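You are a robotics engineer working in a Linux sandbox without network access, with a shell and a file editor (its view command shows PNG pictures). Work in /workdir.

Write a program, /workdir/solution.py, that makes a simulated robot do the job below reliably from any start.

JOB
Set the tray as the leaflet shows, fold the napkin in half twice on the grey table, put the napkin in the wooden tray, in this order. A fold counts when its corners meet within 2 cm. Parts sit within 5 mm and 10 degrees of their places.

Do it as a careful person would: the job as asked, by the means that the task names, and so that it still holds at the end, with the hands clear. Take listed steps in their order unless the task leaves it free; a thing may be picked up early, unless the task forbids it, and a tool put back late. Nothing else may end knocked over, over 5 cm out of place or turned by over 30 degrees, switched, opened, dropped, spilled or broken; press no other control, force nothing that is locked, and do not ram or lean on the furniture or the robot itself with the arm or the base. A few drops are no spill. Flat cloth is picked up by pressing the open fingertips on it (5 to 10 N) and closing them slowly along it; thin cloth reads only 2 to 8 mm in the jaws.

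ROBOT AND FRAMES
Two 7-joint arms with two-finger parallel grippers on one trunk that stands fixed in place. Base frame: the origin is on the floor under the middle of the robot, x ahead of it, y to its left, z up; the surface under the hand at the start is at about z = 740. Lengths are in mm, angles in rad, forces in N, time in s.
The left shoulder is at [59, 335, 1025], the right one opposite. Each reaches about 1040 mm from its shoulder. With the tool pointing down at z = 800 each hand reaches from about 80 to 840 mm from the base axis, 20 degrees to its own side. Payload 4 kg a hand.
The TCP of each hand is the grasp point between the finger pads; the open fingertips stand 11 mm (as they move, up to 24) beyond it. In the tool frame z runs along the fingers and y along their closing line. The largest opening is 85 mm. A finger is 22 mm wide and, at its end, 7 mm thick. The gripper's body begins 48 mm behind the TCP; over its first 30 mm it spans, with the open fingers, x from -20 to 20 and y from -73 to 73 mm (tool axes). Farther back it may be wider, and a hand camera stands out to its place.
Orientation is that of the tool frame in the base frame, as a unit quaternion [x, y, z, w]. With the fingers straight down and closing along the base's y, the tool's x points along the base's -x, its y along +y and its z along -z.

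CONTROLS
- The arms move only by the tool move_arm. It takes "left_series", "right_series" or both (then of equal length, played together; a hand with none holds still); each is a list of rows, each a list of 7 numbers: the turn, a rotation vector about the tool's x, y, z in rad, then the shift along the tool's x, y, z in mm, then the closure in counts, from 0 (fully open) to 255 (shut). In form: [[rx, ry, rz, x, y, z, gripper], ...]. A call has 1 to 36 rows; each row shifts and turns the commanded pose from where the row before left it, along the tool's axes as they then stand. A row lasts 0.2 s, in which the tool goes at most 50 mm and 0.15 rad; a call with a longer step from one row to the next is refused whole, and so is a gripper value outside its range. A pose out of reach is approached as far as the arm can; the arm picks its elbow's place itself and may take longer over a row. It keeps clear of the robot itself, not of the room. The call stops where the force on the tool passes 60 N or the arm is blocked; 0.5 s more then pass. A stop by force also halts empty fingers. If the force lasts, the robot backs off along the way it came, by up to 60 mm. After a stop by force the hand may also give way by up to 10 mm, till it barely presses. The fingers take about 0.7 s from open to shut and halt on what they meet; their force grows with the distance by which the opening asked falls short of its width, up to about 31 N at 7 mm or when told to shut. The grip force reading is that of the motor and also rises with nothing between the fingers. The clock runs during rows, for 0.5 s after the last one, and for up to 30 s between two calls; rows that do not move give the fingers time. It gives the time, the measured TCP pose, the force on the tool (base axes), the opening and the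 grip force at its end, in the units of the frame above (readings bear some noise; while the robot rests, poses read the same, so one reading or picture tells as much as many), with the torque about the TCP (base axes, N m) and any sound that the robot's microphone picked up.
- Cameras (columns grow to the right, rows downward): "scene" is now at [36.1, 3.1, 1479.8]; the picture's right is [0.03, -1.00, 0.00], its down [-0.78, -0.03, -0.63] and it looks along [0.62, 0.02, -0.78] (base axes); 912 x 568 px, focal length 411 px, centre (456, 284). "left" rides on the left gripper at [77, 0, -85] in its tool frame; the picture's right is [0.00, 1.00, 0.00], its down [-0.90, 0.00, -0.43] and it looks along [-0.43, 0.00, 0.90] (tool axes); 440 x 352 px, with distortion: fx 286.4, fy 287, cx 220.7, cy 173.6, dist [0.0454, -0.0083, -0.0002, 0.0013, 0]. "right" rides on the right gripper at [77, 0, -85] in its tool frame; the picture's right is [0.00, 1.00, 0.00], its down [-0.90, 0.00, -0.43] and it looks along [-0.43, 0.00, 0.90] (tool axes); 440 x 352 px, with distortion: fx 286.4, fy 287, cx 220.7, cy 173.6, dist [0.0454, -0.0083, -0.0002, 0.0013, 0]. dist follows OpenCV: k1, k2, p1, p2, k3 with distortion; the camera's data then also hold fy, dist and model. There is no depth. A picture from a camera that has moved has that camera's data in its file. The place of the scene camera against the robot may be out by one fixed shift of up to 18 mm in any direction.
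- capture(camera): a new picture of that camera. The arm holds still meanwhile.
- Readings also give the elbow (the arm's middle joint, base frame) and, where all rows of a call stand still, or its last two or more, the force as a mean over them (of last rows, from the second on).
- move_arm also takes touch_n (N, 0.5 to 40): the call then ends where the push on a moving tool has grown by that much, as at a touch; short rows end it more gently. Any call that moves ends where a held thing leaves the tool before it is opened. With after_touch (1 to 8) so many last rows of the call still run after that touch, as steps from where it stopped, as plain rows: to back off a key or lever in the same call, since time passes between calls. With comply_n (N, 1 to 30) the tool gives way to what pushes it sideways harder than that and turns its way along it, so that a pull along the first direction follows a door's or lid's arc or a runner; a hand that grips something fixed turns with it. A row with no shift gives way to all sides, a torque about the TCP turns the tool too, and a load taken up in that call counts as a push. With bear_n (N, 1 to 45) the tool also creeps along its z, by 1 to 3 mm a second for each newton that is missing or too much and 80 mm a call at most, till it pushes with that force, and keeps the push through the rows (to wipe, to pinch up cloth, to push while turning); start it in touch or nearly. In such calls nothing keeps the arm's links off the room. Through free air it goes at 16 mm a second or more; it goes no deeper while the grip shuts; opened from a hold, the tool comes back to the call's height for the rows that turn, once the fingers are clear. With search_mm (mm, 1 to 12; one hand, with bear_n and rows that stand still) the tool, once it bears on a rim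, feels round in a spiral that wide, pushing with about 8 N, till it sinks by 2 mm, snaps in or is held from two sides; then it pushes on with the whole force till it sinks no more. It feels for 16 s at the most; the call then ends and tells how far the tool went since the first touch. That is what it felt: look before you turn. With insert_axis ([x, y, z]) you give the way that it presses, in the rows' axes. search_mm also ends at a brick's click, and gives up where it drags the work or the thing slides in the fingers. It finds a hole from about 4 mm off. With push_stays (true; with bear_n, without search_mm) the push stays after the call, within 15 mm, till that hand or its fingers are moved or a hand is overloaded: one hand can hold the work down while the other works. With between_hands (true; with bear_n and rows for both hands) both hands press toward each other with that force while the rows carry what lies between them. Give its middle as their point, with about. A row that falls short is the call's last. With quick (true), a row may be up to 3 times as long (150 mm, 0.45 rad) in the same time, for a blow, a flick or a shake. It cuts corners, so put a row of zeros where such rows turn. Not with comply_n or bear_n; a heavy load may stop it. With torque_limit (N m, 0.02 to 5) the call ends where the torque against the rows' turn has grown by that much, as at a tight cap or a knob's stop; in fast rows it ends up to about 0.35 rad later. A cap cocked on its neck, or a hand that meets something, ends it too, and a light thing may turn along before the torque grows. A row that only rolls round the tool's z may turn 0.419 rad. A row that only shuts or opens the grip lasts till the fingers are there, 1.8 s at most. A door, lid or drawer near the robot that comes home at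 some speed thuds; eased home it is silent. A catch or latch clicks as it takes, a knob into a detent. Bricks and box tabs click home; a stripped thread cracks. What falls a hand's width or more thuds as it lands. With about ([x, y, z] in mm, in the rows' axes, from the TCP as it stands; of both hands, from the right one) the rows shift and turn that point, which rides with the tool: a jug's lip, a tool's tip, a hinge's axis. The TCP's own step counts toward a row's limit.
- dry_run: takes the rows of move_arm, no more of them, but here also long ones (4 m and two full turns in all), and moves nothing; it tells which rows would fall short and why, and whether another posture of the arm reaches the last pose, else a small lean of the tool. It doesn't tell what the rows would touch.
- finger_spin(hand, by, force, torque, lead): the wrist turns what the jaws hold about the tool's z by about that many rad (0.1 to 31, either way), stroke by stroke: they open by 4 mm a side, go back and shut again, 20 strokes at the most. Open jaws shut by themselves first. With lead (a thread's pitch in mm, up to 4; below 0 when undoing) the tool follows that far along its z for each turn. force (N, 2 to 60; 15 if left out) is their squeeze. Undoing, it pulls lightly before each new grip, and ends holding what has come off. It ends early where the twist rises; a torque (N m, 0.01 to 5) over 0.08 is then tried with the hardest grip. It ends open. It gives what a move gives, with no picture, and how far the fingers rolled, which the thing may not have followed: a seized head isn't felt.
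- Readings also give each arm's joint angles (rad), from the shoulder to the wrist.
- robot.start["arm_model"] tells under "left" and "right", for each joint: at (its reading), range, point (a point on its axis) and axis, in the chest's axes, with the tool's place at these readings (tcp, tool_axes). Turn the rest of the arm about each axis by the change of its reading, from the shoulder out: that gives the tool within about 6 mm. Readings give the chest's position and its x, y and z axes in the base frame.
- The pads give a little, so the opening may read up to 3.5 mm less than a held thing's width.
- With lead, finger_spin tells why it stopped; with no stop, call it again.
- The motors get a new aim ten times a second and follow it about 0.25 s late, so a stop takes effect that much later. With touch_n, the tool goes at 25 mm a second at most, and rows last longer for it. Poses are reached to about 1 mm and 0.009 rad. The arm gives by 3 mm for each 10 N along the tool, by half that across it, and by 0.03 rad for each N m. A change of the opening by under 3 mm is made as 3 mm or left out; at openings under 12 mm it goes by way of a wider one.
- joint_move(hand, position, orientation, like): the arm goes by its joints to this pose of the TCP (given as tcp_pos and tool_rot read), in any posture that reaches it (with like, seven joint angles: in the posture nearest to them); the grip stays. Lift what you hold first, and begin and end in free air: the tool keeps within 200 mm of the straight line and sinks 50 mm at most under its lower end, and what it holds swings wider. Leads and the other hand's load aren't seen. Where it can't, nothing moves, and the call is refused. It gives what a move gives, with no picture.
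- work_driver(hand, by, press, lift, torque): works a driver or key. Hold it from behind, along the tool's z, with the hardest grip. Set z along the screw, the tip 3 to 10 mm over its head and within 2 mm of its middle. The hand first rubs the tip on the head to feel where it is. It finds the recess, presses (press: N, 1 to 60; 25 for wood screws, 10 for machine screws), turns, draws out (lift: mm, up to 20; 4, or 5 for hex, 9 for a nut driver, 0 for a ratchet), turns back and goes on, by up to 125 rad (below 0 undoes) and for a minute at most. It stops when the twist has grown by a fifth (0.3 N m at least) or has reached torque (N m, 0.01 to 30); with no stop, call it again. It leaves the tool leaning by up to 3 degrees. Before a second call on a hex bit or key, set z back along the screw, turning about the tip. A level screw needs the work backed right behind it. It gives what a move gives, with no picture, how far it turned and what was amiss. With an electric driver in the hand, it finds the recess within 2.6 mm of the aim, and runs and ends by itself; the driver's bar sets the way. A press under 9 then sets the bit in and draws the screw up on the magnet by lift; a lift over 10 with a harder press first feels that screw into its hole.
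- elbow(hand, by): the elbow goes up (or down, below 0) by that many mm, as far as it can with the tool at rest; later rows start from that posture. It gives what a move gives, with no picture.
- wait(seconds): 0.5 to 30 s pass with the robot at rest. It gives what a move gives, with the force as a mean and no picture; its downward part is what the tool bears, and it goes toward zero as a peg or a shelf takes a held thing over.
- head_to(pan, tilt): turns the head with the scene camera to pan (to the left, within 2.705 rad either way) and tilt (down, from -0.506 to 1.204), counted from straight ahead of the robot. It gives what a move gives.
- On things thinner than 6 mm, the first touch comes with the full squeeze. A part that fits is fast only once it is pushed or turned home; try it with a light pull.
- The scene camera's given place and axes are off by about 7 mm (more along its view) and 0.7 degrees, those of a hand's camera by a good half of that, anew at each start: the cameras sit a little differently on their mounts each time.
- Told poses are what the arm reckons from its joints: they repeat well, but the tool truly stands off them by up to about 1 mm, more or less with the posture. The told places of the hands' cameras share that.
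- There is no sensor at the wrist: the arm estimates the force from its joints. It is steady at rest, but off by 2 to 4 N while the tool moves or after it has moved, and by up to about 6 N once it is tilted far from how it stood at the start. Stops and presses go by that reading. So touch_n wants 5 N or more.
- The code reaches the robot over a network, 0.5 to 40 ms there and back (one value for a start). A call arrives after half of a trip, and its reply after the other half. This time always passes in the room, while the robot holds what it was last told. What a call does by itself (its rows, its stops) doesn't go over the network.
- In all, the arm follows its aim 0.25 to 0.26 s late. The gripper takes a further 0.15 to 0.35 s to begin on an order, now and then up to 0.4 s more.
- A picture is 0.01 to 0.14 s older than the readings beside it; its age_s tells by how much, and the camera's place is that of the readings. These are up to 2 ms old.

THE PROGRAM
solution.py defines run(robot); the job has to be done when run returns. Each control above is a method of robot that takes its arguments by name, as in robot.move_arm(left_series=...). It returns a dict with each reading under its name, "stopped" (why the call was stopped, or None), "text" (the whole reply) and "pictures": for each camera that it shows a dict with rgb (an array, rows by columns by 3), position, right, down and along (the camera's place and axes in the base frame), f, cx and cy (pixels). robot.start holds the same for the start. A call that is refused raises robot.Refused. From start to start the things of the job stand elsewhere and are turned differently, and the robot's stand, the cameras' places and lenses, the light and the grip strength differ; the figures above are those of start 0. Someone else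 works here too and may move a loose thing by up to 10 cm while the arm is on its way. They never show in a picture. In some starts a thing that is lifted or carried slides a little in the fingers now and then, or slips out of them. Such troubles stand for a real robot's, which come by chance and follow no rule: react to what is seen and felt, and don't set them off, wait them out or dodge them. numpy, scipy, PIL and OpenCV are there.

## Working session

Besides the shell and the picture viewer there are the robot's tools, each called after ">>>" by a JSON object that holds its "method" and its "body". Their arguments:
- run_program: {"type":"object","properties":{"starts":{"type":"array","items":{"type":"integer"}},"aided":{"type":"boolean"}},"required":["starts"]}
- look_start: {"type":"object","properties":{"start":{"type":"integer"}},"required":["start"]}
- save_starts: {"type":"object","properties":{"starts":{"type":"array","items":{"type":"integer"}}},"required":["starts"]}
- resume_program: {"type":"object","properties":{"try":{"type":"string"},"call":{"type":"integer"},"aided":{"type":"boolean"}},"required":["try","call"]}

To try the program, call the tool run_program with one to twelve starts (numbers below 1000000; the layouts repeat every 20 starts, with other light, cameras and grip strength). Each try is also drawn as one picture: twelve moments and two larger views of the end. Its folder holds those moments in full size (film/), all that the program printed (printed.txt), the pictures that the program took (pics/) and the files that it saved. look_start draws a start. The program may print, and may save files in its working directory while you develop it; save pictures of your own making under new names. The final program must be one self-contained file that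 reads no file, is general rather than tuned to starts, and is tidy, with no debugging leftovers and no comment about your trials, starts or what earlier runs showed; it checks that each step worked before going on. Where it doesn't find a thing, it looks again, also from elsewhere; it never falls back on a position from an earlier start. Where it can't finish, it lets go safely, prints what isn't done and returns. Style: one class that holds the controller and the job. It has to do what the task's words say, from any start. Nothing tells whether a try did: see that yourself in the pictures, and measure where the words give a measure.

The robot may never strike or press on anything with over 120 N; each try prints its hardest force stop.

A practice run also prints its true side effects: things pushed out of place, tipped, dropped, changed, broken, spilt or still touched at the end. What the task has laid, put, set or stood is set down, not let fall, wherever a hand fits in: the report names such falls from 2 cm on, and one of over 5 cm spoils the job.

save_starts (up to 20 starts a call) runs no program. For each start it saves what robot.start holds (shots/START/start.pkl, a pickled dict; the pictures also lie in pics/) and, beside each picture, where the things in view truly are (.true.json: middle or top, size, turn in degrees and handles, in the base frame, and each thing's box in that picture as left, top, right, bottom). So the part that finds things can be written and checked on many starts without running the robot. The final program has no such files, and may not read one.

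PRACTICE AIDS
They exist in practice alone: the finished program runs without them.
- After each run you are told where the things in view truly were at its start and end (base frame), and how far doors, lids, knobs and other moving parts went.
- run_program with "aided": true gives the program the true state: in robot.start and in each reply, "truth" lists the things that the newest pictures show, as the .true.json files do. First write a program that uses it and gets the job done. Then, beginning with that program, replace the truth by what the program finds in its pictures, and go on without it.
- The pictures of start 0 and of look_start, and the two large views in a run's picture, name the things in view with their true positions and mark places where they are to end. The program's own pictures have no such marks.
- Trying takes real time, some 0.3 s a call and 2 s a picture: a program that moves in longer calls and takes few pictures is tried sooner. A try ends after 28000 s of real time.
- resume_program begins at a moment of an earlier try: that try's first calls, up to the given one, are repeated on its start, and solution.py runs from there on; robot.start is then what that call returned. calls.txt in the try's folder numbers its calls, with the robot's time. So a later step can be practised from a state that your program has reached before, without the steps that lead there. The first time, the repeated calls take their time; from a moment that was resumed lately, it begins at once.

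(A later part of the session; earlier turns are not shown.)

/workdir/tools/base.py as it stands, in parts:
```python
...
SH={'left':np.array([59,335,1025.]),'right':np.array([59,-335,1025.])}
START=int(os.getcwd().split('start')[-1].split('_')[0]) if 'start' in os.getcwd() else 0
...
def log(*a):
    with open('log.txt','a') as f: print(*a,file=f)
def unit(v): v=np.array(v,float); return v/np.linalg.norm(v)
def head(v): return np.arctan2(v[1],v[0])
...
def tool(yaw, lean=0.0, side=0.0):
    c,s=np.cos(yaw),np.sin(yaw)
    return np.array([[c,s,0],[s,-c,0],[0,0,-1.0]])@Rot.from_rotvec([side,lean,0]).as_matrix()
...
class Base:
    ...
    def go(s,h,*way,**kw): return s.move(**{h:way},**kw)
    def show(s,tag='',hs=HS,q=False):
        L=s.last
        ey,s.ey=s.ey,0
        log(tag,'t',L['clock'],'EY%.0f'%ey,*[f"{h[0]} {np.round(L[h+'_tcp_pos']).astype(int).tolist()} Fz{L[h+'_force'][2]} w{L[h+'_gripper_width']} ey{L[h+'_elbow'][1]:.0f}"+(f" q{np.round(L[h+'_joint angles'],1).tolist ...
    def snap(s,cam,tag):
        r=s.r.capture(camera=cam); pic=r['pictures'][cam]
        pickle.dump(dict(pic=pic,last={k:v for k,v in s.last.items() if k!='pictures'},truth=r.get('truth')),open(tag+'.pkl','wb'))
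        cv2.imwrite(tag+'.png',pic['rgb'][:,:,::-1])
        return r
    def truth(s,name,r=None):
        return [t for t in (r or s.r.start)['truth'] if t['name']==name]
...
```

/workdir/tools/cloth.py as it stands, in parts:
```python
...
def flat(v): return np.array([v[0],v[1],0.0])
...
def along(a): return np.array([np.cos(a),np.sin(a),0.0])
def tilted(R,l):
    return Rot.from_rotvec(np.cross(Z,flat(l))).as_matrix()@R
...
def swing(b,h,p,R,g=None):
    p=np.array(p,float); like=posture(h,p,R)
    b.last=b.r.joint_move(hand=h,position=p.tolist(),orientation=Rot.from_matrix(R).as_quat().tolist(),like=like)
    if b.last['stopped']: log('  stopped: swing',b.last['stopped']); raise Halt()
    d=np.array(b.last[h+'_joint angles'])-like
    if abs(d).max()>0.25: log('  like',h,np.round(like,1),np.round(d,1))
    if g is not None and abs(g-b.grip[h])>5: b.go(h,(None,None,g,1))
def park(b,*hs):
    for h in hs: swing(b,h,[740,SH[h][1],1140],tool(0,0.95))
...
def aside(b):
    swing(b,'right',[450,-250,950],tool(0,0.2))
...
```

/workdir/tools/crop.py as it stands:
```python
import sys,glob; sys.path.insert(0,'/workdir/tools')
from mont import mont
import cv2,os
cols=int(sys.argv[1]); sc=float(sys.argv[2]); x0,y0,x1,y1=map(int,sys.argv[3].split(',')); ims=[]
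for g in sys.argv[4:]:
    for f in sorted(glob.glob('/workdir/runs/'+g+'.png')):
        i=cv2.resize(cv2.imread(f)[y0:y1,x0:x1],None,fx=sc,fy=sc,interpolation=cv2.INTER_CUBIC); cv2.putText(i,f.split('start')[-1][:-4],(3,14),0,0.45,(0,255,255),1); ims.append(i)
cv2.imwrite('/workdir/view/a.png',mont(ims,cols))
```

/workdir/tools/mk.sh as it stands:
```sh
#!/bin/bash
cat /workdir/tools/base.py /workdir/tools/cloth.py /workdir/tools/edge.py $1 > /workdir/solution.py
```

```bash
cd /workdir; cat tools/mont.py; ls runs/002_start0 runs/001* | head -80; python3 - <<'E'
import json
for s in range(20):
    d=json.load(open(f'shots/{s}/pics/000_scene.true.json'))['things']
    f=lambda n:[ (int(t['centre'][0]),int(t['centre'][1]))+((int(t['yaw']),) if n in('egg spoon','breakfast tray','pulp holder') else ()) for t in d if t['name']==n]
    print(s,*[n[:4]+str(f(n)).replace(' ','') for n in ('breakfast tray','egg cup','boiled egg','egg spoon','salt pot','pepper pot','mustard pot','mustard lid','pulp holder')])
E
```

```text
import sys, cv2, numpy as np
def mont(ims, cols):
    h=max(i.shape[0] for i in ims); w=max(i.shape[1] for i in ims)
    rows=(len(ims)+cols-1)//cols
    o=np.zeros((rows*h,cols*w,3),np.uint8)
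    for k,i in enumerate(ims):
        o[k//cols*h:k//cols*h+i.shape[0],k%cols*w:k%cols*w+i.shape[1]]=i
    return o
if __name__=='__main__':
    out,cols=sys.argv[1],int(sys.argv[2])
    ims=[]
    for f in sys.argv[3:]:
        i=cv2.imread(f); cv2.putText(i,f[-28:],(3,12),0,0.4,(0,255,255),1); ims.append(i)
    cv2.imwrite(out,mont(ims,cols))
runs/002_start0:
calls.txt
cups1.pkl
cups1.png
film
film.png
leaf1.pkl
leaf1.png
leaf2.pkl
leaf2.png
leaf3.pkl
leaf3.png
lid1.pkl
lid1.png
lid2.pkl
lid2.png
pics
pots1.pkl
pots1.png
pots2.pkl
pots2.png
printed.txt
sc.pkl
sc.png
solution.py
spoons1.pkl
spoons1.png
tray1.pkl
tray1.png
tray2.pkl
tray2.png
0 brea[(717,-252,100)] egg [(463,-140),(531,-153)] boil[(499,12),(499,-62)] egg [(493,-227,-84),(472,-289,102)] salt[(469,-373)] pepp[(415,-359)] must[(536,-370)] must[(480,159)] pulp[(499,-25,90)]
1 brea[(617,-150,-84)] egg [(313,-157),(415,-150)] boil[(379,13),(375,215)] egg [(311,-405,0),(369,-254,91)] salt[(442,-372)] pepp[(362,-354)] must[(426,-319)] must[(357,143)] pulp[(374,-24,82)]
2 brea[(723,-246,87)] egg [(459,-159),(531,-153)] boil[(490,-4),(662,8)] egg [(497,-217,-89),(479,-279,-95)] salt[(550,-377)] pepp[(434,-357)] must[(491,-345)] must[(473,147)] pulp[(476,-38,68)]
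3 brea[(603,-129,-91)] egg [(537,-404),(406,-152)] boil[(355,156),(369,-68)] egg [(354,-217,82),(395,-264,-88)] salt[(369,-375)] pepp[(370,-316)] must[(435,-346)] must[(302,87)] pulp[(368,-31,92)]
4 brea[(572,-165,-84)] egg [(310,-127),(399,-145)] boil[(369,46),(289,62)] egg [(369,-223,-90),(355,-280,-89)] salt[(351,-337)] pepp[(273,-414)] must[(371,-397)] must[(305,192)] pulp[(368,9,89)]
5 brea[(644,-90,87)] egg [(410,-52),(481,-54)] boil[(449,97),(412,276)] egg [(445,-116,-92),(436,-166,-96)] salt[(449,-222)] pepp[(387,-270)] must[(452,-294)] must[(411,200)] pulp[(436,62,69)]
6 brea[(580,-93,93)] egg [(398,-15),(374,-98)] boil[(313,108),(306,34)] egg [(320,-165,-84),(323,-381,171)] salt[(334,-277)] pepp[(419,-211)] must[(393,-312)] must[(308,180)] pulp[(310,71,85)]
7 brea[(738,-137,-88)] egg [(564,-81),(471,-121)] boil[(480,39),(484,-35)] egg [(493,-193,-94),(516,-247,-89)] salt[(565,-369)] pepp[(497,-316)] must[(500,-376)] must[(459,127)] pulp[(482,2,93)]
8 brea[(635,-83,-87)] egg [(359,-103),(437,-108)] boil[(372,47),(397,-23)] egg [(410,-165,-93),(346,-247,22)] salt[(433,-264)] pepp[(520,-342)] must[(360,-338)] must[(342,256)] pulp[(385,12,110)]
9 brea[(732,-153,-92)] egg [(449,-112),(558,-134)] boil[(538,18),(543,-56)] egg [(519,-205,-99),(494,-260,-90)] salt[(466,-349)] pepp[(473,-405)] must[(570,-339)] must[(474,97)] pulp[(541,-19,94)]
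10 brea[(565,-252,-87)] egg [(305,-129),(389,-147)] boil[(323,38),(357,-28)] egg [(323,-211,-97),(324,-263,-89)] salt[(266,-346)] pepp[(339,-336)] must[(394,-398)] must[(491,25)] pulp[(340,5,117)]
11 brea[(612,-140,-97)] egg [(347,-126),(426,-120)] boil[(404,36),(392,-37)] egg [(368,-216,-96),(399,-262,-92)] salt[(415,-378)] pepp[(329,-402)] must[(341,-324)] must[(350,147)] pulp[(398,0,81)]
12 brea[(616,-148,-91)] egg [(341,-107),(444,-159)] boil[(366,189),(440,-83)] egg [(404,-214,-88),(410,-295,-116)] salt[(348,-380)] pepp[(404,-379)] must[(536,-391)] must[(374,94)] pulp[(436,-46,96)]
13 brea[(659,-137,-92)] egg [(403,-153),(490,-140)] boil[(409,40),(403,-33)] egg [(460,-214,-100),(458,-293,-97)] salt[(453,-369)] pepp[(386,-405)] must[(603,-385)] must[(401,203)] pulp[(406,3,85)]
14 brea[(710,-151,-94)] egg [(421,-44),(506,-146)] boil[(521,31),(513,-42)] egg [(471,-210,-97),(495,-265,-88)] salt[(434,-386)] pepp[(460,-316)] must[(519,-330)] must[(477,215)] pulp[(517,-5,84)]
15 brea[(598,-92,-87)] egg [(389,-93),(349,-324)] boil[(389,59),(387,-15)] egg [(399,-179,-98),(316,-219,178)] salt[(597,-337)] pepp[(376,-244)] must[(433,-279)] must[(333,150)] pulp[(388,22,88)]
16 brea[(698,-54,-91)] egg [(444,-41),(537,-56)] boil[(459,116),(451,43)] egg [(468,-117,-97),(495,-165,-88)] salt[(444,-211)] pepp[(501,-278)] must[(599,-297)] must[(449,274)] pulp[(455,79,84)]
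17 brea[(722,-145,-88)] egg [(541,-78),(485,-376)] boil[(456,61),(460,-91)] egg [(511,-180,-95),(528,-271,-102)] salt[(555,-339)] pepp[(441,-313)] must[(671,-387)] must[(459,150)] pulp[(458,24,94)]
18 brea[(679,-93,-85)] egg [(377,-107),(453,-108)] boil[(415,56),(438,-14)] egg [(437,-170,-89),(438,-238,-87)] salt[(383,-324)] pepp[(501,-287)] must[(491,-350)] must[(405,136)] pulp[(426,21,108)]
19 brea[(723,-129,-90)] egg [(469,-70),(554,-150)] boil[(472,190),(552,-62)] egg [(475,-221,-92),(649,-410,-166)] salt[(530,-282)] pepp[(465,-319)] must[(528,-342)] must[(474,105)] pulp[(550,-25,93)]ls: cannot access 'runs/001*': No such file or directory
```

View /workdir/shots/3/pics/000_scene.png

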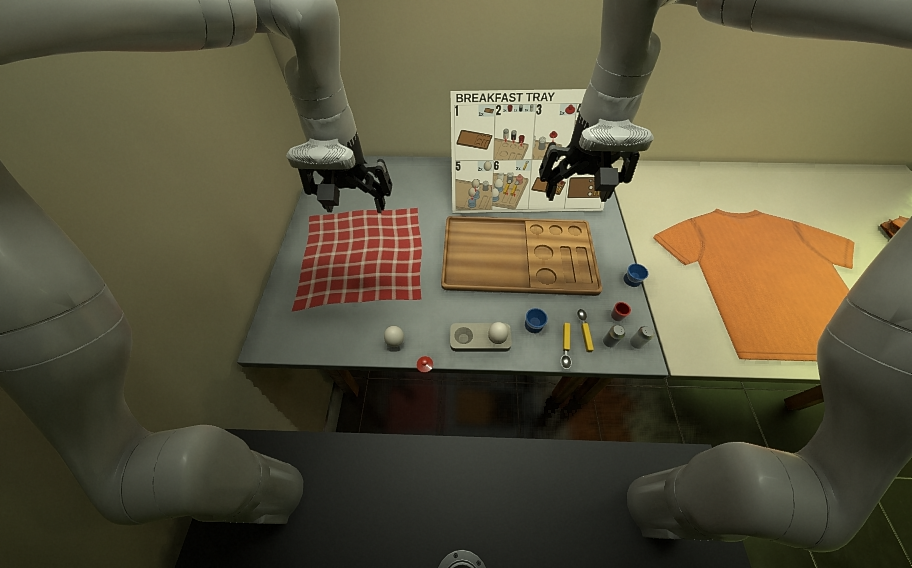

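```bash
cd /workdir; python3 tools/crop.py 3 1.2 0,0,440,352 '002_start0/cups1' '002_start0/lid?' '002_start0/pots?' '002_start0/spoons1' '002_start0/tray?' '002_start0/leaf2'
```

```text
(no output)
```

View /workdir/view/a.png

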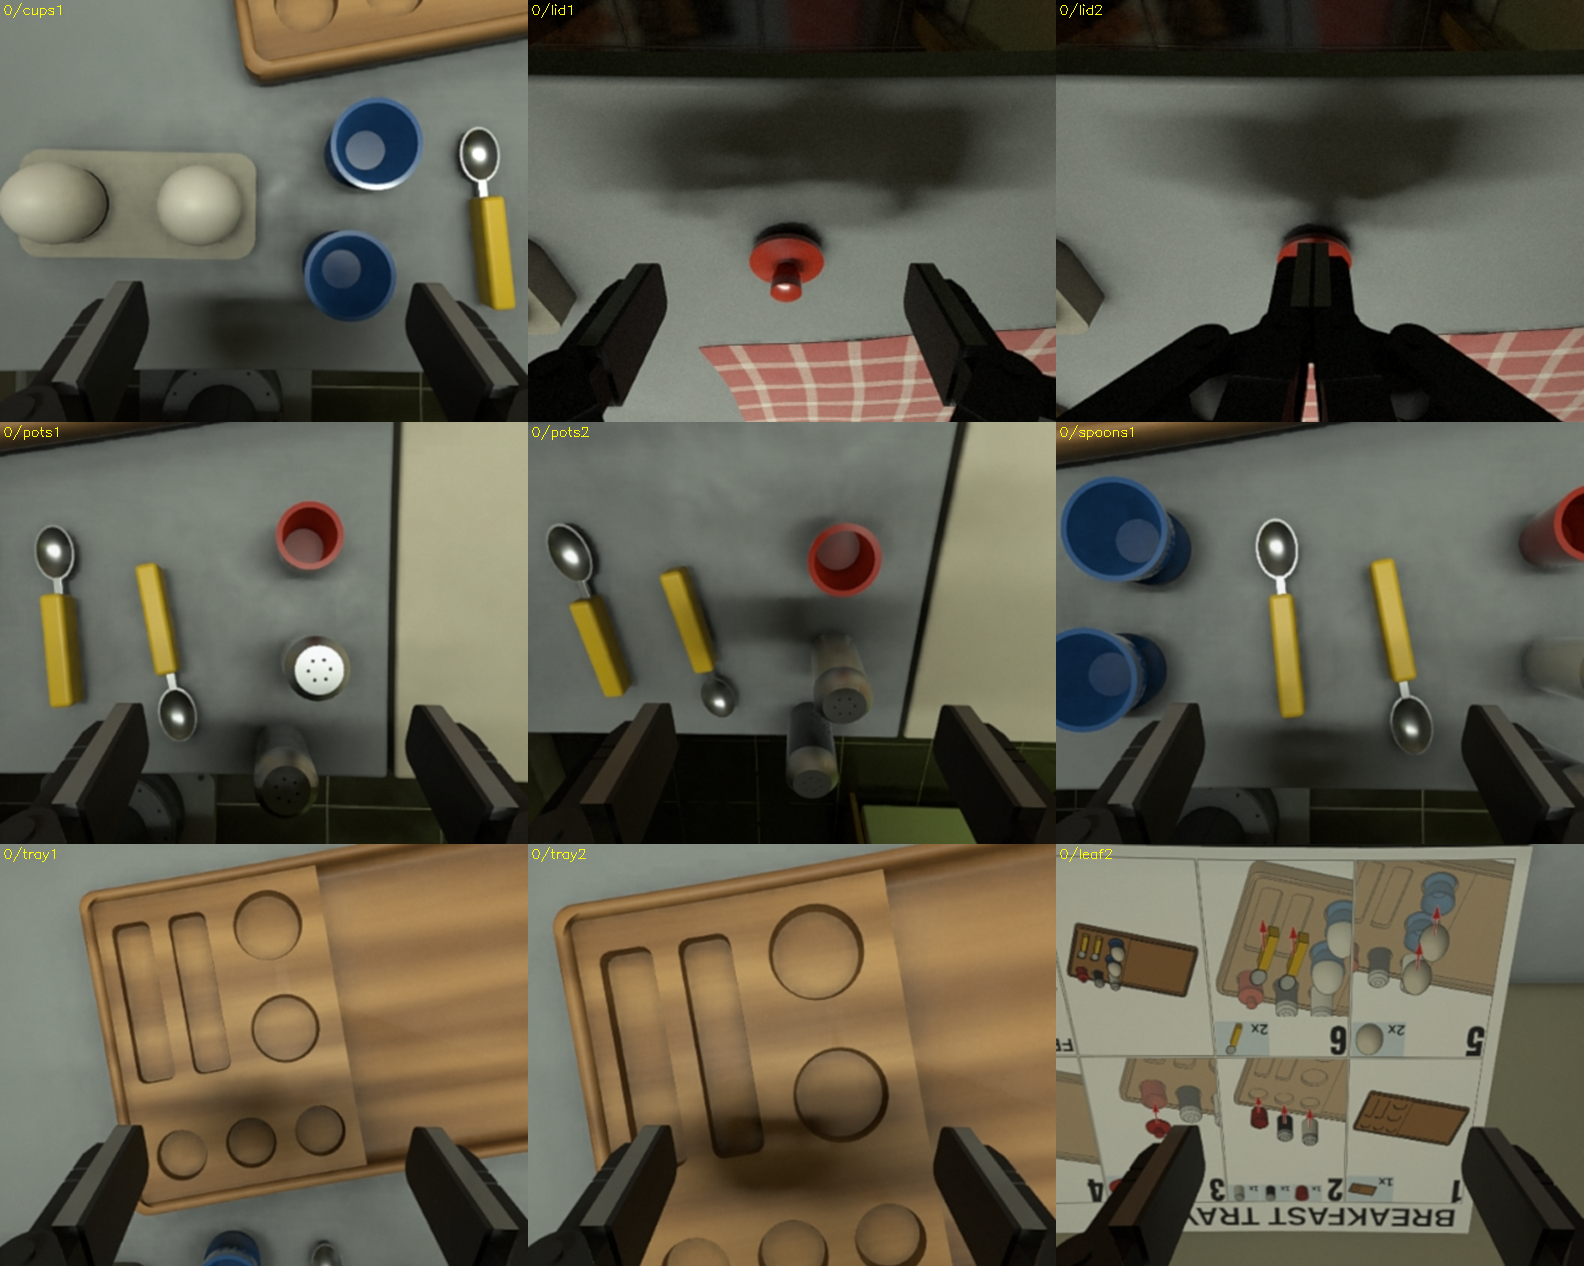

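```bash
cd /workdir; cat > exp/d1.py <<'E'
CAM=np.array([77,0,-85.]); AX=np.array([-0.43,0,0.903])
def eye(h,c,dist,yaw,lean):
    c=np.array(c,float); d=unit(flat(SH[h]-c))
    for a in sorted(np.arange(-0.8,0.9,0.04),key=abs):
        R=tilted(tool(yaw,lean),a*d); p=c-R@(AX*dist+CAM)
        if 300<np.linalg.norm(p-309*R[:,2]-SH[h])<700: break
    return p,R
def goto(b,h,p,R):
    try: swing(b,h,p,R)
    except b.r.Refused as e:
        log('refused',str(e)[:80]); b.go(h,(p,R),step=45,turn=0.14)
def main(b):
    rng=np.random.default_rng(START); h='right'
    park(b,'left','right'); T=b.snap('scene','sc'); b.last['truth']=T['truth']
    t=b.truth('breakfast tray',T)[0]; c=flat(t['centre'])+along(np.radians(t['yaw']))*100+Z*760; az=head(c-SH[h])
    front=b.truth('grey table',T)[0]['top'][0]-345
    for i,(dy,ln,d) in enumerate([(0,0.44,330),(1.4,0.2,260),(2.8,0.0,260),(0,0.2,220),(-1.4,0.2,260)]):
        p,R=eye(h,c,d,az+dy,ln)
        if i==0: goto(b,h,p,R)
        else: b.go(h,(p,R),step=45,turn=0.14)
        b.snap(h,'t%d'%i)
    b.show('tray',q=True)
    for i,(x,y) in enumerate([(230,-370),(80,-370),(80,-220),(80,-70),(80,80),(80,220),(230,120),(230,-30)]):
        c=np.array([front+x,y,TZ]); p,R=eye(h,c,330,head(c-SH[h]),0.3)
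        goto(b,h,p,R); b.snap(h,'s%d'%i)
    b.show('survey',q=True); k=0
    for t in T['truth']:
        if t['name'] in('egg cup','boiled egg','egg spoon','salt pot','pepper pot','mustard pot','mustard lid'):
            c=np.array(t['centre'])+flat(rng.uniform(-10,10,3)); yaw=head(c-SH[h])+rng.uniform(-1,1)
            p,R=eye(h,c,195,yaw,rng.uniform(0,0.25)); goto(b,h,p,R); b.snap(h,'h%d'%k); k+=1
    b.show('hover',q=True); aside(b); h='left'; c=flat(b.truth('napkin',T)[0]['centre'])+Z*TZ
    for i,dy in enumerate([0,-1.3,1.3]):
        goto(b,h,*eye(h,c-[40,30,0],380,dy,0.44 if dy==0 else 0.3)); b.snap(h,'n%d'%i); b.show('nap',q=True)
E
tools/mk.sh exp/d1.py
```

```text
(no output)
```

>>> {"method": "run_program", "body": {"starts": [120,121,122,123,124,125,126,127,128,129,130,131], "aided": true}}

```text
start 120: the program ran to its end; ended at 105 s after 57 calls; force stops 0; side effects: none; picture: runs/030_start120/film.png
truly, at the start (base frame, mm): breakfast tray middle [717.0, -252.0, 751.0], turned 100.0 degrees; egg cup middle [463.0, -140.0, 758.0], turned 90.0 degrees; boiled egg middle [499.0, 12.0, 772.0], turned 90.0 degrees; egg cup middle [531.0, -153.0, 758.0], turned 90.0 degrees; boiled egg middle [499.0, -62.0, 772.0], turned 90.0 degrees; egg spoon middle [493.0, -227.0, 748.0], turned -84.0 degrees; egg spoon middle [472.0, -289.0, 748.0], turned 102.0 degrees; salt pot middle [469.0, -373.0, 768.0], turned -24.0 degrees; pepper pot middle [415.0, -359.0, 768.0], turned 13.0 degrees; mustard pot middle [536.0, -370.0, 757.0], turned -4.0 degrees; mustard lid middle [480.0, 159.0, 754.0], turned 70.0 degrees; napkin middle [710.0, 268.0, 740.0], its own corners [[528.0, 395.0, 741.0], [582.0, 97.0, 741.0], [882.0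, 146.0, 741.0], [827.0, 444.0, 741.0]], 100% lying open; grey table top [747.0, 34.0, 740.0], turned 90.0 degrees; wooden tray top [731.0, -330.0, 748.0], turned 100.0 degrees; pulp holder middle [499.0, -25.0, 749.0], turned 90.0 degrees
truly, at the end (base frame, mm): breakfast tray middle [717.0, -252.0, 751.0], turned 100.0 degrees; egg cup middle [463.0, -140.0, 758.0], turned 90.0 degrees; boiled egg middle [499.0, 12.0, 772.0], turned 90.0 degrees; egg cup middle [531.0, -153.0, 758.0], turned 90.0 degrees; boiled egg middle [499.0, -62.0, 772.0], turned 90.0 degrees; egg spoon middle [493.0, -227.0, 748.0], turned -84.0 degrees; egg spoon middle [472.0, -289.0, 748.0], turned 102.0 degrees; salt pot middle [469.0, -373.0, 768.0], turned -24.0 degrees; pepper pot middle [415.0, -359.0, 768.0], turned 13.0 degrees; mustard pot middle [536.0, -370.0, 757.0], turned -4.0 degrees; napkin middle [710.0, 268.0, 740.0], its own corners [[528.0, 395.0, 741.0], [582.0, 97.0, 741.0], [882.0, 146.0, 741.0], [827.0, 444.0, 741.0]], 100% lying open; grey table top [747.0, 34.0, 740.0], turned 90.0 degrees; pulp holder middle [499.0, -25.0, 749.0], turned 90.0 degrees

start 121: the program ran to its end; ended at 108 s after 57 calls; force stops 0; side effects: none; picture: runs/030_start121/film.png
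truly, at the start (base frame, mm): breakfast tray middle [617.0, -150.0, 751.0], turned -84.0 degrees; egg cup middle [313.0, -157.0, 758.0], turned -179.0 degrees; boiled egg middle [379.0, 13.0, 772.0], turned 82.0 degrees; egg cup middle [415.0, -150.0, 758.0], turned -52.0 degrees; boiled egg middle [375.0, 215.0, 768.0], turned -179.0 degrees; egg spoon middle [311.0, -405.0, 748.0], turned 0.0 degrees; egg spoon middle [369.0, -254.0, 748.0], turned 91.0 degrees; salt pot middle [442.0, -372.0, 768.0], turned -102.0 degrees; pepper pot middle [362.0, -354.0, 768.0], turned 79.0 degrees; mustard pot middle [426.0, -319.0, 757.0], turned 95.0 degrees; mustard lid middle [357.0, 143.0, 754.0], turned -23.0 degrees; napkin middle [594.0, 258.0, 740.0], its own corners [[428.0, 405.0, 741.0], [447.0, 103.0, 741.0], [750.0, 117.0, 741.0], [731.0, 419.0, 741.0]], 100% lying open; grey table top [647.0, 34.0, 740.0], turned 90.0 degrees; wooden tray top [608.0, -70.0, 748.0], turned -84.0 degrees; pulp holder middle [374.0, -24.0, 749.0], turned 82.0 degrees; breakfast leaflet middle [876.0, -166.0, 873.0], turned -90.0 degrees
truly, at the end (base frame, mm): breakfast tray middle [617.0, -150.0, 751.0], turned -84.0 degrees; egg cup middle [313.0, -157.0, 758.0], turned -179.0 degrees; boiled egg middle [379.0, 13.0, 772.0], turned 82.0 degrees; egg cup middle [415.0, -150.0, 758.0], turned -52.0 degrees; boiled egg middle [375.0, 215.0, 768.0], turned -179.0 degrees; egg spoon middle [311.0, -405.0, 748.0], turned 0.0 degrees; egg spoon middle [369.0, -254.0, 748.0], turned 91.0 degrees; salt pot middle [442.0, -372.0, 768.0], turned -102.0 degrees; pepper pot middle [362.0, -354.0, 768.0], turned 79.0 degrees; mustard pot middle [426.0, -319.0, 757.0], turned 95.0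 degrees; napkin middle [594.0, 258.0, 740.0], its own corners [[428.0, 405.0, 741.0], [447.0, 103.0, 741.0], [750.0, 117.0, 741.0], [731.0, 419.0, 741.0]], 100% lying open; grey table top [647.0, 34.0, 740.0], turned 90.0 degrees; pulp holder middle [374.0, -24.0, 749.0], turned 82.0 degrees; breakfast leaflet middle [876.0, -166.0, 873.0], turned -90.0 degrees

start 122: the program ran to its end; ended at 116 s after 57 calls; force stops 0; side effects: none; picture: runs/030_start122/film.png
truly, at the start (base frame, mm): breakfast tray middle [723.0, -246.0, 751.0], turned 87.0 degrees; egg cup middle [459.0, -159.0, 758.0], turned 90.0 degrees; boiled egg middle [490.0, -4.0, 772.0], turned 68.0 degrees; egg cup middle [531.0, -153.0, 758.0], turned 90.0 degrees; boiled egg middle [662.0, 8.0, 768.0], turned 123.0 degrees; egg spoon middle [497.0, -217.0, 748.0], turned -89.0 degrees; egg spoon middle [479.0, -279.0, 748.0], turned -95.0 degrees; salt pot middle [550.0, -377.0, 768.0], turned 169.0 degrees; pepper pot middle [434.0, -357.0, 768.0], turned 46.0 degrees; mustard pot middle [491.0, -345.0, 757.0], turned 95.0 degrees; mustard lid middle [473.0, 147.0, 754.0], turned 60.0 degrees; napkin middle [712.0, 258.0, 740.0], its own corners [[587.0, 441.0, 741.0], [533.0, 143.0, 741.0], [830.0, 83.0, 741.0], [885.0, 381.0, 741.0]], 100% lying open; grey table top [747.0, 34.0, 740.0], turned 90.0 degrees; wooden tray top [719.0, -326.0, 748.0], turned 87.0 degrees; pulp holder middle [476.0, -38.0, 749.0], turned 68.0 degrees
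truly, at the end (base frame, mm): breakfast tray middle [723.0, -246.0, 751.0], turned 87.0 degrees; egg cup middle [459.0, -159.0, 758.0], turned 90.0 degrees; egg cup middle [531.0, -153.0, 758.0], turned 90.0 degrees; boiled egg middle [662.0, 8.0, 768.0], turned 123.0 degrees; egg spoon middle [497.0, -217.0, 748.0], turned -89.0 degrees; egg spoon middle [479.0, -279.0, 748.0], turned -95.0 degrees; salt pot middle [550.0, -377.0, 768.0], turned 169.0 degrees; pepper pot middle [434.0, -357.0, 768.0], turned 46.0 degrees; mustard pot middle [491.0, -345.0, 757.0], turned 95.0 degrees; napkin middle [712.0, 258.0, 740.0], its own corners [[587.0, 441.0, 741.0], [533.0, 143.0, 741.0], [830.0, 83.0, 741.0], [885.0, 381.0, 741.0]], 100% lying open; grey table top [747.0, 34.0, 740.0], turned 90.0 degrees; pulp holder middle [476.0, -38.0, 749.0], turned 68.0 degrees

start 123: the program ran to its end; ended at 111 s after 57 calls; force stops 0; side effects: none; picture: runs/030_start123/film.png
truly, at the start (base frame, mm): breakfast tray middle [603.0, -129.0, 751.0], turned -91.0 degrees; egg cup middle [537.0, -404.0, 758.0], turned 169.0 degrees; boiled egg middle [355.0, 156.0, 768.0], turned 179.0 degrees; egg cup middle [406.0, -152.0, 758.0], turned 102.0 degrees; boiled egg middle [369.0, -68.0, 772.0], turned 92.0 degrees; egg spoon middle [354.0, -217.0, 748.0], turned 82.0 degrees; egg spoon middle [395.0, -265.0, 748.0], turned -88.0 degrees; salt pot middle [369.0, -375.0, 768.0], turned -112.0 degrees; pepper pot middle [370.0, -316.0, 768.0], turned -131.0 degrees; mustard pot middle [435.0, -346.0, 757.0], turned -53.0 degrees; mustard lid middle [302.0, 86.0, 754.0], turned -159.0 degrees; napkin middle [601.0, 273.0, 740.0], its own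 corners [[424.0, 407.0, 741.0], [466.0, 108.0, 741.0], [768.0, 144.0, 741.0], [726.0, 443.0, 741.0]], 100% lying open; grey table top [647.0, 34.0, 740.0], turned 90.0 degrees; wooden tray top [604.0, -49.0, 748.0], turned -91.0 degrees; pulp holder middle [368.0, -31.0, 749.0], turned 92.0 degrees; breakfast leaflet middle [853.0, -161.0, 873.0], turned -87.0 degrees
truly, at the end (base frame, mm): breakfast tray middle [603.0, -129.0, 751.0], turned -91.0 degrees; egg cup middle [537.0, -404.0, 758.0], turned 169.0 degrees; egg cup middle [406.0, -152.0, 758.0], turned 102.0 degrees; boiled egg middle [369.0, -68.0, 772.0], turned 92.0 degrees; egg spoon middle [354.0, -217.0, 748.0], turned 82.0 degrees; egg spoon middle [395.0, -265.0, 748.0], turned -88.0 degrees; salt pot middle [369.0, -375.0, 768.0], turned -112.0 degrees; pepper pot middle [370.0, -316.0, 768.0], turned -131.0 degrees; mustard pot middle [435.0, -346.0, 757.0], turned -53.0 degrees; napkin middle [601.0, 273.0, 740.0], its own corners [[424.0, 407.0, 741.0], [466.0, 108.0, 741.0], [768.0, 144.0, 741.0], [726.0, 443.0, 741.0]], 100% lying open; grey table top [647.0, 34.0, 740.0], turned 90.0 degrees; pulp holder middle [368.0, -31.0, 749.0], turned 92.0 degrees; breakfast leaflet middle [853.0, -161.0, 873.0], turned -87.0 degrees

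start 124: the program ran to its end; ended at 103 s after 57 calls; force stops 0; side effects: none; picture: runs/030_start124/film.png
truly, at the start (base frame, mm): breakfast tray middle [572.0, -165.0, 751.0], turned -84.0 degrees; egg cup middle [310.0, -127.0, 758.0], turned 23.0 degrees; boiled egg middle [369.0, 46.0, 772.0], turned 89.0 degrees; egg cup middle [399.0, -145.0, 758.0], turned 91.0 degrees; boiled egg middle [289.0, 62.0, 768.0], turned -154.0 degrees; egg spoon middle [369.0, -223.0, 748.0], turned -90.0 degrees; egg spoon middle [355.0, -280.0, 748.0], turned -89.0 degrees; salt pot middle [351.0, -337.0, 768.0], turned 45.0 degrees; pepper pot middle [273.0, -414.0, 768.0], turned 68.0 degrees; mustard pot middle [371.0, -397.0, 757.0], turned 17.0 degrees; mustard lid middle [305.0, 192.0, 754.0], turned 4.0 degrees; napkin middle [570.0, 256.0, 740.0], its own corners [[405.0, 405.0, 741.0], [421.0, 103.0, 741.0], [725.0, 113.0, 741.0], [709.0, 415.0, 741.0]], 100% lying open; grey table top [597.0, 34.0, 740.0], turned 90.0 degrees; wooden tray top [564.0, -86.0, 748.0], turned -84.0 degrees; pulp holder middle [368.0, 9.0, 749.0], turned 89.0 degrees; breakfast leaflet middle [828.0, -180.0, 873.0], turned -91.0 degrees
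truly, at the end (base frame, mm): breakfast tray middle [572.0, -165.0, 751.0], turned -84.0 degrees; egg cup middle [310.0, -127.0, 758.0], turned 23.0 degrees; boiled egg middle [369.0, 46.0, 772.0], turned 89.0 degrees; egg cup middle [399.0, -145.0, 758.0], turned 91.0 degrees; boiled egg middle [289.0, 62.0, 768.0], turned -154.0 degrees; egg spoon middle [369.0, -223.0, 748.0], turned -90.0 degrees; egg spoon middle [355.0, -280.0, 748.0], turned -89.0 degrees; salt pot middle [351.0, -337.0, 768.0], turned 45.0 degrees; mustard pot middle [371.0, -397.0, 757.0], turned 17.0 degrees; mustard lid middle [305.0, 192.0, 754.0], turned 4.0 degrees; napkin middle [570.0, 256.0, 740.0], its own corners [[405.0, 405.0, 741.0], [421.0, 103.0, 741.0], [725.0, 113.0, 741.0], [709.0, 415.0, 741.0]], 100% lying open; grey table top [597.0, 34.0, 740.0], turned 90.0 degrees; wooden tray top [564.0, -86.0, 748.0], turned -84.0 degrees; pulp holder middle [368.0, 9.0, 749.0], turned 89.0 degrees; breakfast leaflet middle [828.0, -180.0, 873.0], turned -91.0 degrees

start 125: the program ran to its end; ended at 102 s after 57 calls; force stops 0; side effects: none; picture: runs/030_start125/film.png
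truly, at the start (base frame, mm): breakfast tray middle [644.0, -90.0, 751.0], turned 87.0 degrees; egg cup middle [410.0, -52.0, 758.0], turned 84.0 degrees; boiled egg middle [449.0, 97.0, 772.0], turned 69.0 degrees; egg cup middle [481.0, -54.0, 758.0], turned 90.0 degrees; boiled egg middle [412.0, 276.0, 768.0], turned -155.0 degrees; egg spoon middle [445.0, -116.0, 748.0], turned -92.0 degrees; egg spoon middle [436.0, -166.0, 748.0], turned -96.0 degrees; salt pot middle [449.0, -222.0, 768.0], turned 5.0 degrees; pepper pot middle [387.0, -270.0, 768.0], turned -178.0 degrees; mustard pot middle [452.0, -294.0, 757.0], turned -106.0 degrees; mustard lid middle [411.0, 200.0, 754.0], turned -10.0 degrees; napkin middle [635.0, 379.0, 740.0], its own corners [[461.0, 516.0, 741.0], [497.0, 216.0, 741.0], [799.0, 247.0, 741.0], [763.0, 547.0, 741.0]], 100% lying open; grey table top [697.0, 134.0, 740.0], turned 90.0 degrees; wooden tray top [640.0, -170.0, 748.0], turned 87.0 degrees; pulp holder middle [436.0, 62.0, 749.0], turned 69.0 degrees
truly, at the end (base frame, mm): breakfast tray middle [644.0, -90.0, 751.0], turned 87.0 degrees; egg cup middle [410.0, -52.0, 758.0], turned 84.0 degrees; egg cup middle [481.0, -54.0, 758.0], turned 90.0 degrees; egg spoon middle [445.0, -116.0, 748.0], turned -92.0 degrees; egg spoon middle [436.0, -166.0, 748.0], turned -96.0 degrees; salt pot middle [449.0, -222.0, 768.0], turned 5.0 degrees; pepper pot middle [387.0, -270.0, 768.0], turned -178.0 degrees; mustard pot middle [452.0, -294.0, 757.0], turned -106.0 degrees; mustard lid middle [411.0, 200.0, 754.0], turned -10.0 degrees; napkin middle [635.0, 379.0, 740.0], its own corners [[461.0, 516.0, 741.0], [497.0, 216.0, 741.0], [799.0, 247.0, 741.0], [763.0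, 547.0, 741.0]], 100% lying open; grey table top [697.0, 134.0, 740.0], turned 90.0 degrees; pulp holder middle [436.0, 62.0, 749.0], turned 69.0 degrees

start 126: the program ran to its end; ended at 97 s after 57 calls; force stops 0; side effects: none; picture: runs/030_start126/film.png
truly, at the start (base frame, mm): breakfast tray middle [580.0, -93.0, 751.0], turned 93.0 degrees; egg cup middle [398.0, -15.0, 758.0], turned 114.0 degrees; boiled egg middle [313.0, 108.0, 772.0], turned 85.0 degrees; egg cup middle [374.0, -98.0, 758.0], turned 99.0 degrees; boiled egg middle [306.0, 34.0, 772.0], turned 85.0 degrees; egg spoon middle [320.0, -165.0, 748.0], turned -84.0 degrees; egg spoon middle [323.0, -381.0, 748.0], turned 171.0 degrees; salt pot middle [334.0, -277.0, 768.0], turned -170.0 degrees; pepper pot middle [419.0, -210.0, 768.0], turned -90.0 degrees; mustard pot middle [393.0, -312.0, 757.0], turned 60.0 degrees; mustard lid middle [308.0, 180.0, 754.0], turned -77.0 degrees; napkin middle [512.0, 347.0, 740.0], its own corners [[354.0, 503.0, 741.0], [357.0, 200.0, 741.0], [660.0, 198.0, 741.0], [657.0, 500.0, 741.0]], 100% lying open; grey table top [597.0, 84.0, 740.0], turned 90.0 degrees; wooden tray top [584.0, -173.0, 748.0], turned 93.0 degrees; pulp holder middle [309.0, 71.0, 749.0], turned 85.0 degrees
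truly, at the end (base frame, mm): breakfast tray middle [580.0, -93.0, 751.0], turned 93.0 degrees; egg cup middle [398.0, -15.0, 758.0], turned 114.0 degrees; boiled egg middle [313.0, 108.0, 772.0], turned 85.0 degrees; egg cup middle [374.0, -98.0, 758.0], turned 99.0 degrees; egg spoon middle [320.0, -165.0, 748.0], turned -84.0 degrees; egg spoon middle [323.0, -381.0, 748.0], turned 171.0 degrees; salt pot middle [334.0, -277.0, 768.0], turned -170.0 degrees; pepper pot middle [419.0, -210.0, 768.0], turned -90.0 degrees; mustard pot middle [393.0, -312.0, 757.0], turned 60.0 degrees; mustard lid middle [308.0, 180.0, 754.0], turned -77.0 degrees; napkin middle [512.0, 347.0, 740.0], its own corners [[354.0, 503.0, 741.0], [357.0, 200.0, 741.0], [660.0, 198.0, 741.0], [657.0, 500.0, 741.0]], 100% lying open; wooden tray top [584.0, -173.0, 748.0], turned 93.0 degrees; pulp holder middle [309.0, 71.0, 749.0], turned 85.0 degrees

start 127: the program ran to its end; ended at 108 s after 57 calls; force stops 0; side effects: none; picture: runs/030_start127/film.png
truly, at the start (base frame, mm): breakfast tray middle [738.0, -137.0, 751.0], turned -88.0 degrees; egg cup middle [564.0, -81.0, 758.0], turned 61.0 degrees; boiled egg middle [480.0, 39.0, 772.0], turned 93.0 degrees; egg cup middle [471.0, -121.0, 758.0], turned 69.0 degrees; boiled egg middle [484.0, -35.0, 772.0], turned 93.0 degrees; egg spoon middle [493.0, -193.0, 748.0], turned -94.0 degrees; egg spoon middle [516.0, -247.0, 748.0], turned -89.0 degrees; salt pot middle [565.0, -369.0, 768.0], turned -133.0 degrees; pepper pot middle [497.0, -316.0, 768.0], turned 82.0 degrees; mustard pot middle [500.0, -376.0, 757.0], turned -2.0 degrees; mustard lid middle [459.0, 127.0, 754.0], turned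 -15.0 degrees; napkin middle [715.0, 256.0, 740.0], its own corners [[585.0, 436.0, 741.0], [538.0, 137.0, 741.0], [838.0, 84.0, 741.0], [884.0, 383.0, 741.0]], 100% lying open; grey table top [747.0, 34.0, 740.0], turned 90.0 degrees; wooden tray top [736.0, -57.0, 748.0], turned -88.0 degrees; pulp holder middle [482.0, 2.0, 749.0], turned 93.0 degrees
truly, at the end (base frame, mm): breakfast tray middle [738.0, -137.0, 751.0], turned -88.0 degrees; egg cup middle [564.0, -81.0, 758.0], turned 61.0 degrees; boiled egg middle [480.0, 39.0, 772.0], turned 93.0 degrees; egg cup middle [471.0, -121.0, 758.0], turned 69.0 degrees; boiled egg middle [484.0, -35.0, 772.0], turned 93.0 degrees; egg spoon middle [493.0, -193.0, 748.0], turned -94.0 degrees; egg spoon middle [516.0, -247.0, 748.0], turned -89.0 degrees; salt pot middle [565.0, -369.0, 768.0], turned -133.0 degrees; pepper pot middle [497.0, -316.0, 768.0], turned 82.0 degrees; mustard pot middle [500.0, -376.0, 757.0], turned -2.0 degrees; napkin middle [715.0, 256.0, 740.0], its own corners [[585.0, 436.0, 741.0], [538.0, 137.0, 741.0], [838.0, 84.0, 741.0], [884.0, 383.0, 741.0]], 100% lying open; grey table top [747.0, 34.0, 740.0], turned 90.0 degrees; wooden tray top [736.0, -57.0, 748.0], turned -88.0 degrees; pulp holder middle [482.0, 2.0, 749.0], turned 93.0 degrees

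start 128: the program ran to its end; ended at 107 s after 57 calls; force stops 0; side effects: none; picture: runs/030_start128/film.png
truly, at the start (base frame, mm): breakfast tray middle [635.0, -83.0, 751.0], turned -87.0 degrees; egg cup middle [359.0, -103.0, 758.0], turned 90.0 degrees; boiled egg middle [372.0, 47.0, 772.0], turned 110.0 degrees; egg cup middle [437.0, -108.0, 758.0], turned 85.0 degrees; boiled egg middle [397.0, -23.0, 772.0], turned 110.0 degrees; egg spoon middle [410.0, -165.0, 748.0], turned -93.0 degrees; egg spoon middle [346.0, -247.0, 748.0], turned 22.0 degrees; salt pot middle [433.0, -264.0, 768.0], turned 97.0 degrees; pepper pot middle [520.0, -342.0, 768.0], turned -120.0 degrees; mustard pot middle [360.0, -338.0, 757.0], turned -166.0 degrees; mustard lid middle [342.0, 256.0, 754.0], turned -36.0 degrees; napkin middle [562.0, 340.0, 740.0], its own corners [[389.0, 479.0, 741.0], [422.0, 179.0, 741.0], [725.0, 207.0, 741.0], [691.0, 507.0, 741.0]], 100% lying open; grey table top [647.0, 84.0, 740.0], turned 90.0 degrees; wooden tray top [630.0, -3.0, 748.0], turned -87.0 degrees; pulp holder middle [385.0, 12.0, 749.0], turned 110.0 degrees; breakfast leaflet middle [876.0, -116.0, 873.0], turned -90.0 degrees
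truly, at the end (base frame, mm): breakfast tray middle [635.0, -83.0, 751.0], turned -87.0 degrees; egg cup middle [359.0, -103.0, 758.0], turned 90.0 degrees; egg cup middle [437.0, -108.0, 758.0], turned 85.0 degrees; boiled egg middle [397.0, -23.0, 772.0], turned 110.0 degrees; egg spoon middle [410.0, -165.0, 748.0], turned -93.0 degrees; egg spoon middle [346.0, -247.0, 748.0], turned 22.0 degrees; salt pot middle [433.0, -264.0, 768.0], turned 97.0 degrees; pepper pot middle [520.0, -342.0, 768.0], turned -120.0 degrees; mustard pot middle [360.0, -338.0, 757.0], turned -166.0 degrees; napkin middle [562.0, 340.0, 740.0], its own corners [[389.0, 479.0, 741.0], [422.0, 179.0, 741.0], [725.0, 207.0, 741.0], [691.0, 507.0, 741.0]], 100% lying open; pulp holder middle [385.0, 12.0, 749.0], turned 110.0 degrees

start 129: the program ran to its end; ended at 109 s after 57 calls; force stops 0; side effects: none; picture: runs/030_start129/film.png
truly, at the start (base frame, mm): breakfast tray middle [732.0, -153.0, 751.0], turned -92.0 degrees; egg cup middle [449.0, -112.0, 758.0], turned -99.0 degrees; boiled egg middle [538.0, 18.0, 772.0], turned 94.0 degrees; egg cup middle [558.0, -134.0, 758.0], turned 99.0 degrees; boiled egg middle [543.0, -56.0, 772.0], turned 94.0 degrees; egg spoon middle [519.0, -205.0, 748.0], turned -99.0 degrees; egg spoon middle [494.0, -260.0, 748.0], turned -90.0 degrees; salt pot middle [466.0, -349.0, 768.0], turned -73.0 degrees; pepper pot middle [473.0, -405.0, 768.0], turned -174.0 degrees; mustard pot middle [570.0, -339.0, 757.0], turned -60.0 degrees; mustard lid middle [474.0, 97.0, 754.0], turned -102.0 degrees; napkin middle [697.0, 264.0, 740.0], its own corners [[605.0, 465.0, 741.0], [501.0, 181.0, 741.0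], [784.0, 72.0, 741.0], [887.0, 356.0, 741.0]], 100% lying open; grey table top [747.0, 34.0, 740.0], turned 90.0 degrees; wooden tray top [735.0, -73.0, 748.0], turned -92.0 degrees; pulp holder middle [541.0, -19.0, 749.0], turned 94.0 degrees
truly, at the end (base frame, mm): breakfast tray middle [732.0, -153.0, 751.0], turned -92.0 degrees; egg cup middle [449.0, -112.0, 758.0], turned -99.0 degrees; boiled egg middle [538.0, 18.0, 772.0], turned 94.0 degrees; egg cup middle [558.0, -134.0, 758.0], turned 99.0 degrees; boiled egg middle [543.0, -56.0, 772.0], turned 94.0 degrees; egg spoon middle [519.0, -205.0, 748.0], turned -99.0 degrees; egg spoon middle [494.0, -260.0, 748.0], turned -90.0 degrees; salt pot middle [466.0, -349.0, 768.0], turned -73.0 degrees; pepper pot middle [473.0, -405.0, 768.0], turned -174.0 degrees; mustard pot middle [570.0, -339.0, 757.0], turned -60.0 degrees; mustard lid middle [474.0, 97.0, 754.0], turned -102.0 degrees; napkin middle [697.0, 264.0, 740.0], its own corners [[605.0, 465.0, 741.0], [501.0, 181.0, 741.0], [784.0, 72.0, 741.0], [887.0, 356.0, 741.0]], 100% lying open; grey table top [747.0, 34.0, 740.0], turned 90.0 degrees; pulp holder middle [541.0, -19.0, 749.0], turned 94.0 degrees

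start 130: the program ran to its end; ended at 104 s after 57 calls; force stops 0; side effects: none; picture: runs/030_start130/film.png
truly, at the start (base frame, mm): breakfast tray middle [565.0, -252.0, 751.0], turned -87.0 degrees; egg cup middle [305.0, -129.0, 758.0], turned 85.0 degrees; boiled egg middle [323.0, 38.0, 772.0], turned 117.0 degrees; egg cup middle [389.0, -147.0, 758.0], turned 82.0 degrees; boiled egg middle [357.0, -28.0, 772.0], turned 117.0 degrees; egg spoon middle [323.0, -211.0, 748.0], turned -97.0 degrees; egg spoon middle [324.0, -263.0, 748.0], turned -89.0 degrees; salt pot middle [266.0, -346.0, 768.0], turned 148.0 degrees; pepper pot middle [339.0, -336.0, 768.0], turned -153.0 degrees; mustard pot middle [394.0, -398.0, 757.0], turned 138.0 degrees; mustard lid middle [491.0, 25.0, 754.0], turned -176.0 degrees; napkin middle [532.0, 280.0, 740.0], its own corners [[361.0, 422.0, 741.0], [390.0, 121.0, 741.0], [693.0, 144.0, 741.0], [664.0, 445.0, 741.0]], 100% lying open; grey table top [597.0, 34.0, 740.0], turned 90.0 degrees; wooden tray top [561.0, -172.0, 748.0], turned -87.0 degrees; pulp holder middle [340.0, 5.0, 749.0], turned 117.0 degrees; breakfast leaflet middle [830.0, -83.0, 873.0], turned -91.0 degrees
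truly, at the end (base frame, mm): breakfast tray middle [565.0, -252.0, 751.0], turned -87.0 degrees; egg cup middle [305.0, -129.0, 758.0], turned 85.0 degrees; boiled egg middle [323.0, 38.0, 772.0], turned 117.0 degrees; egg cup middle [389.0, -147.0, 758.0], turned 82.0 degrees; boiled egg middle [357.0, -28.0, 772.0], turned 117.0 degrees; egg spoon middle [323.0, -211.0, 748.0], turned -97.0 degrees; egg spoon middle [324.0, -263.0, 748.0], turned -89.0 degrees; salt pot middle [266.0, -346.0, 768.0], turned 148.0 degrees; pepper pot middle [339.0, -336.0, 768.0], turned -153.0 degrees; mustard pot middle [394.0, -398.0, 757.0], turned 138.0 degrees; mustard lid middle [491.0, 25.0, 754.0], turned -176.0 degrees; napkin middle [532.0, 280.0, 740.0], its own corners [[361.0, 422.0, 741.0], [390.0, 121.0, 741.0], [693.0, 144.0, 741.0], [664.0, 445.0, 741.0]], 100% lying open; grey table top [597.0, 34.0, 740.0], turned 90.0 degrees; wooden tray top [561.0, -172.0, 748.0], turned -87.0 degrees; pulp holder middle [340.0, 5.0, 749.0], turned 117.0 degrees; breakfast leaflet middle [830.0, -83.0, 873.0], turned -91.0 degrees

start 131: the program ran to its end; ended at 103 s after 57 calls; force stops 0; side effects: none; picture: runs/030_start131/film.png
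truly, at the start (base frame, mm): breakfast tray middle [612.0, -140.0, 751.0], turned -97.0 degrees; egg cup middle [347.0, -126.0, 758.0], turned 89.0 degrees; boiled egg middle [404.0, 36.0, 772.0], turned 81.0 degrees; egg cup middle [426.0, -120.0, 758.0], turned 74.0 degrees; boiled egg middle [392.0, -37.0, 772.0], turned 81.0 degrees; egg spoon middle [368.0, -216.0, 748.0], turned -96.0 degrees; egg spoon middle [399.0, -262.0, 748.0], turned -92.0 degrees; salt pot middle [415.0, -379.0, 768.0], turned -39.0 degrees; pepper pot middle [329.0, -402.0, 768.0], turned 175.0 degrees; mustard pot middle [341.0, -324.0, 757.0], turned -32.0 degrees; mustard lid middle [350.0, 147.0, 754.0], turned -135.0 degrees; napkin middle [577.0, 242.0, 740.0], its own corners [[417.0, 396.0, 741.0], [424.0, 93.0, 741.0], [727.0, 94.0, 741.0], [721.0, 397.0, 741.0]], 100% lying open; grey table top [647.0, 34.0, 740.0], turned 90.0 degrees; wooden tray top [621.0, -60.0, 748.0], turned -97.0 degrees; pulp holder middle [398.0, 0.0, 749.0], turned 81.0 degrees
truly, at the end (base frame, mm): breakfast tray middle [612.0, -140.0, 751.0], turned -97.0 degrees; egg cup middle [347.0, -126.0, 758.0], turned 89.0 degrees; boiled egg middle [404.0, 36.0, 772.0], turned 81.0 degrees; egg cup middle [426.0, -120.0, 758.0], turned 74.0 degrees; boiled egg middle [392.0, -37.0, 772.0], turned 81.0 degrees; egg spoon middle [368.0, -216.0, 748.0], turned -96.0 degrees; egg spoon middle [399.0, -262.0, 748.0], turned -92.0 degrees; salt pot middle [415.0, -379.0, 768.0], turned -39.0 degrees; mustard pot middle [341.0, -324.0, 757.0], turned -32.0 degrees; mustard lid middle [350.0, 147.0, 754.0], turned -135.0 degrees; napkin middle [577.0, 242.0, 740.0], its own corners [[417.0, 396.0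, 741.0], [424.0, 93.0, 741.0], [727.0, 94.0, 741.0], [721.0, 397.0, 741.0]], 100% lying open; wooden tray top [621.0, -60.0, 748.0], turned -97.0 degrees; pulp holder middle [398.0, 0.0, 749.0], turned 81.0 degrees; breakfast leaflet middle [870.0, -178.0, 873.0], turned -90.0 degrees
```

```bash
cd /workdir; grep -h -E "refused|stopped|SHORT|like|real" runs/030_*/log.txt | sort | uniq -c | sort -rn | head -20; python3 tools/crop.py 4 0.62 130,60,830,440 '030_*/sc'; cp view/a.png view/b.png; python3 tools/crop.py 5 0.8 0,0,440,352 '030_start123/t?' '030_start123/s?' '030_start123/h?' '030_start123/n?'
```

```text
      2 real 133
      1 real 154
      1 real 153
      1 real 149
      1 real 146
      1 real 145
      1 real 143
      1 real 140
      1 real 136
      1 real 134
      1 real 132
```

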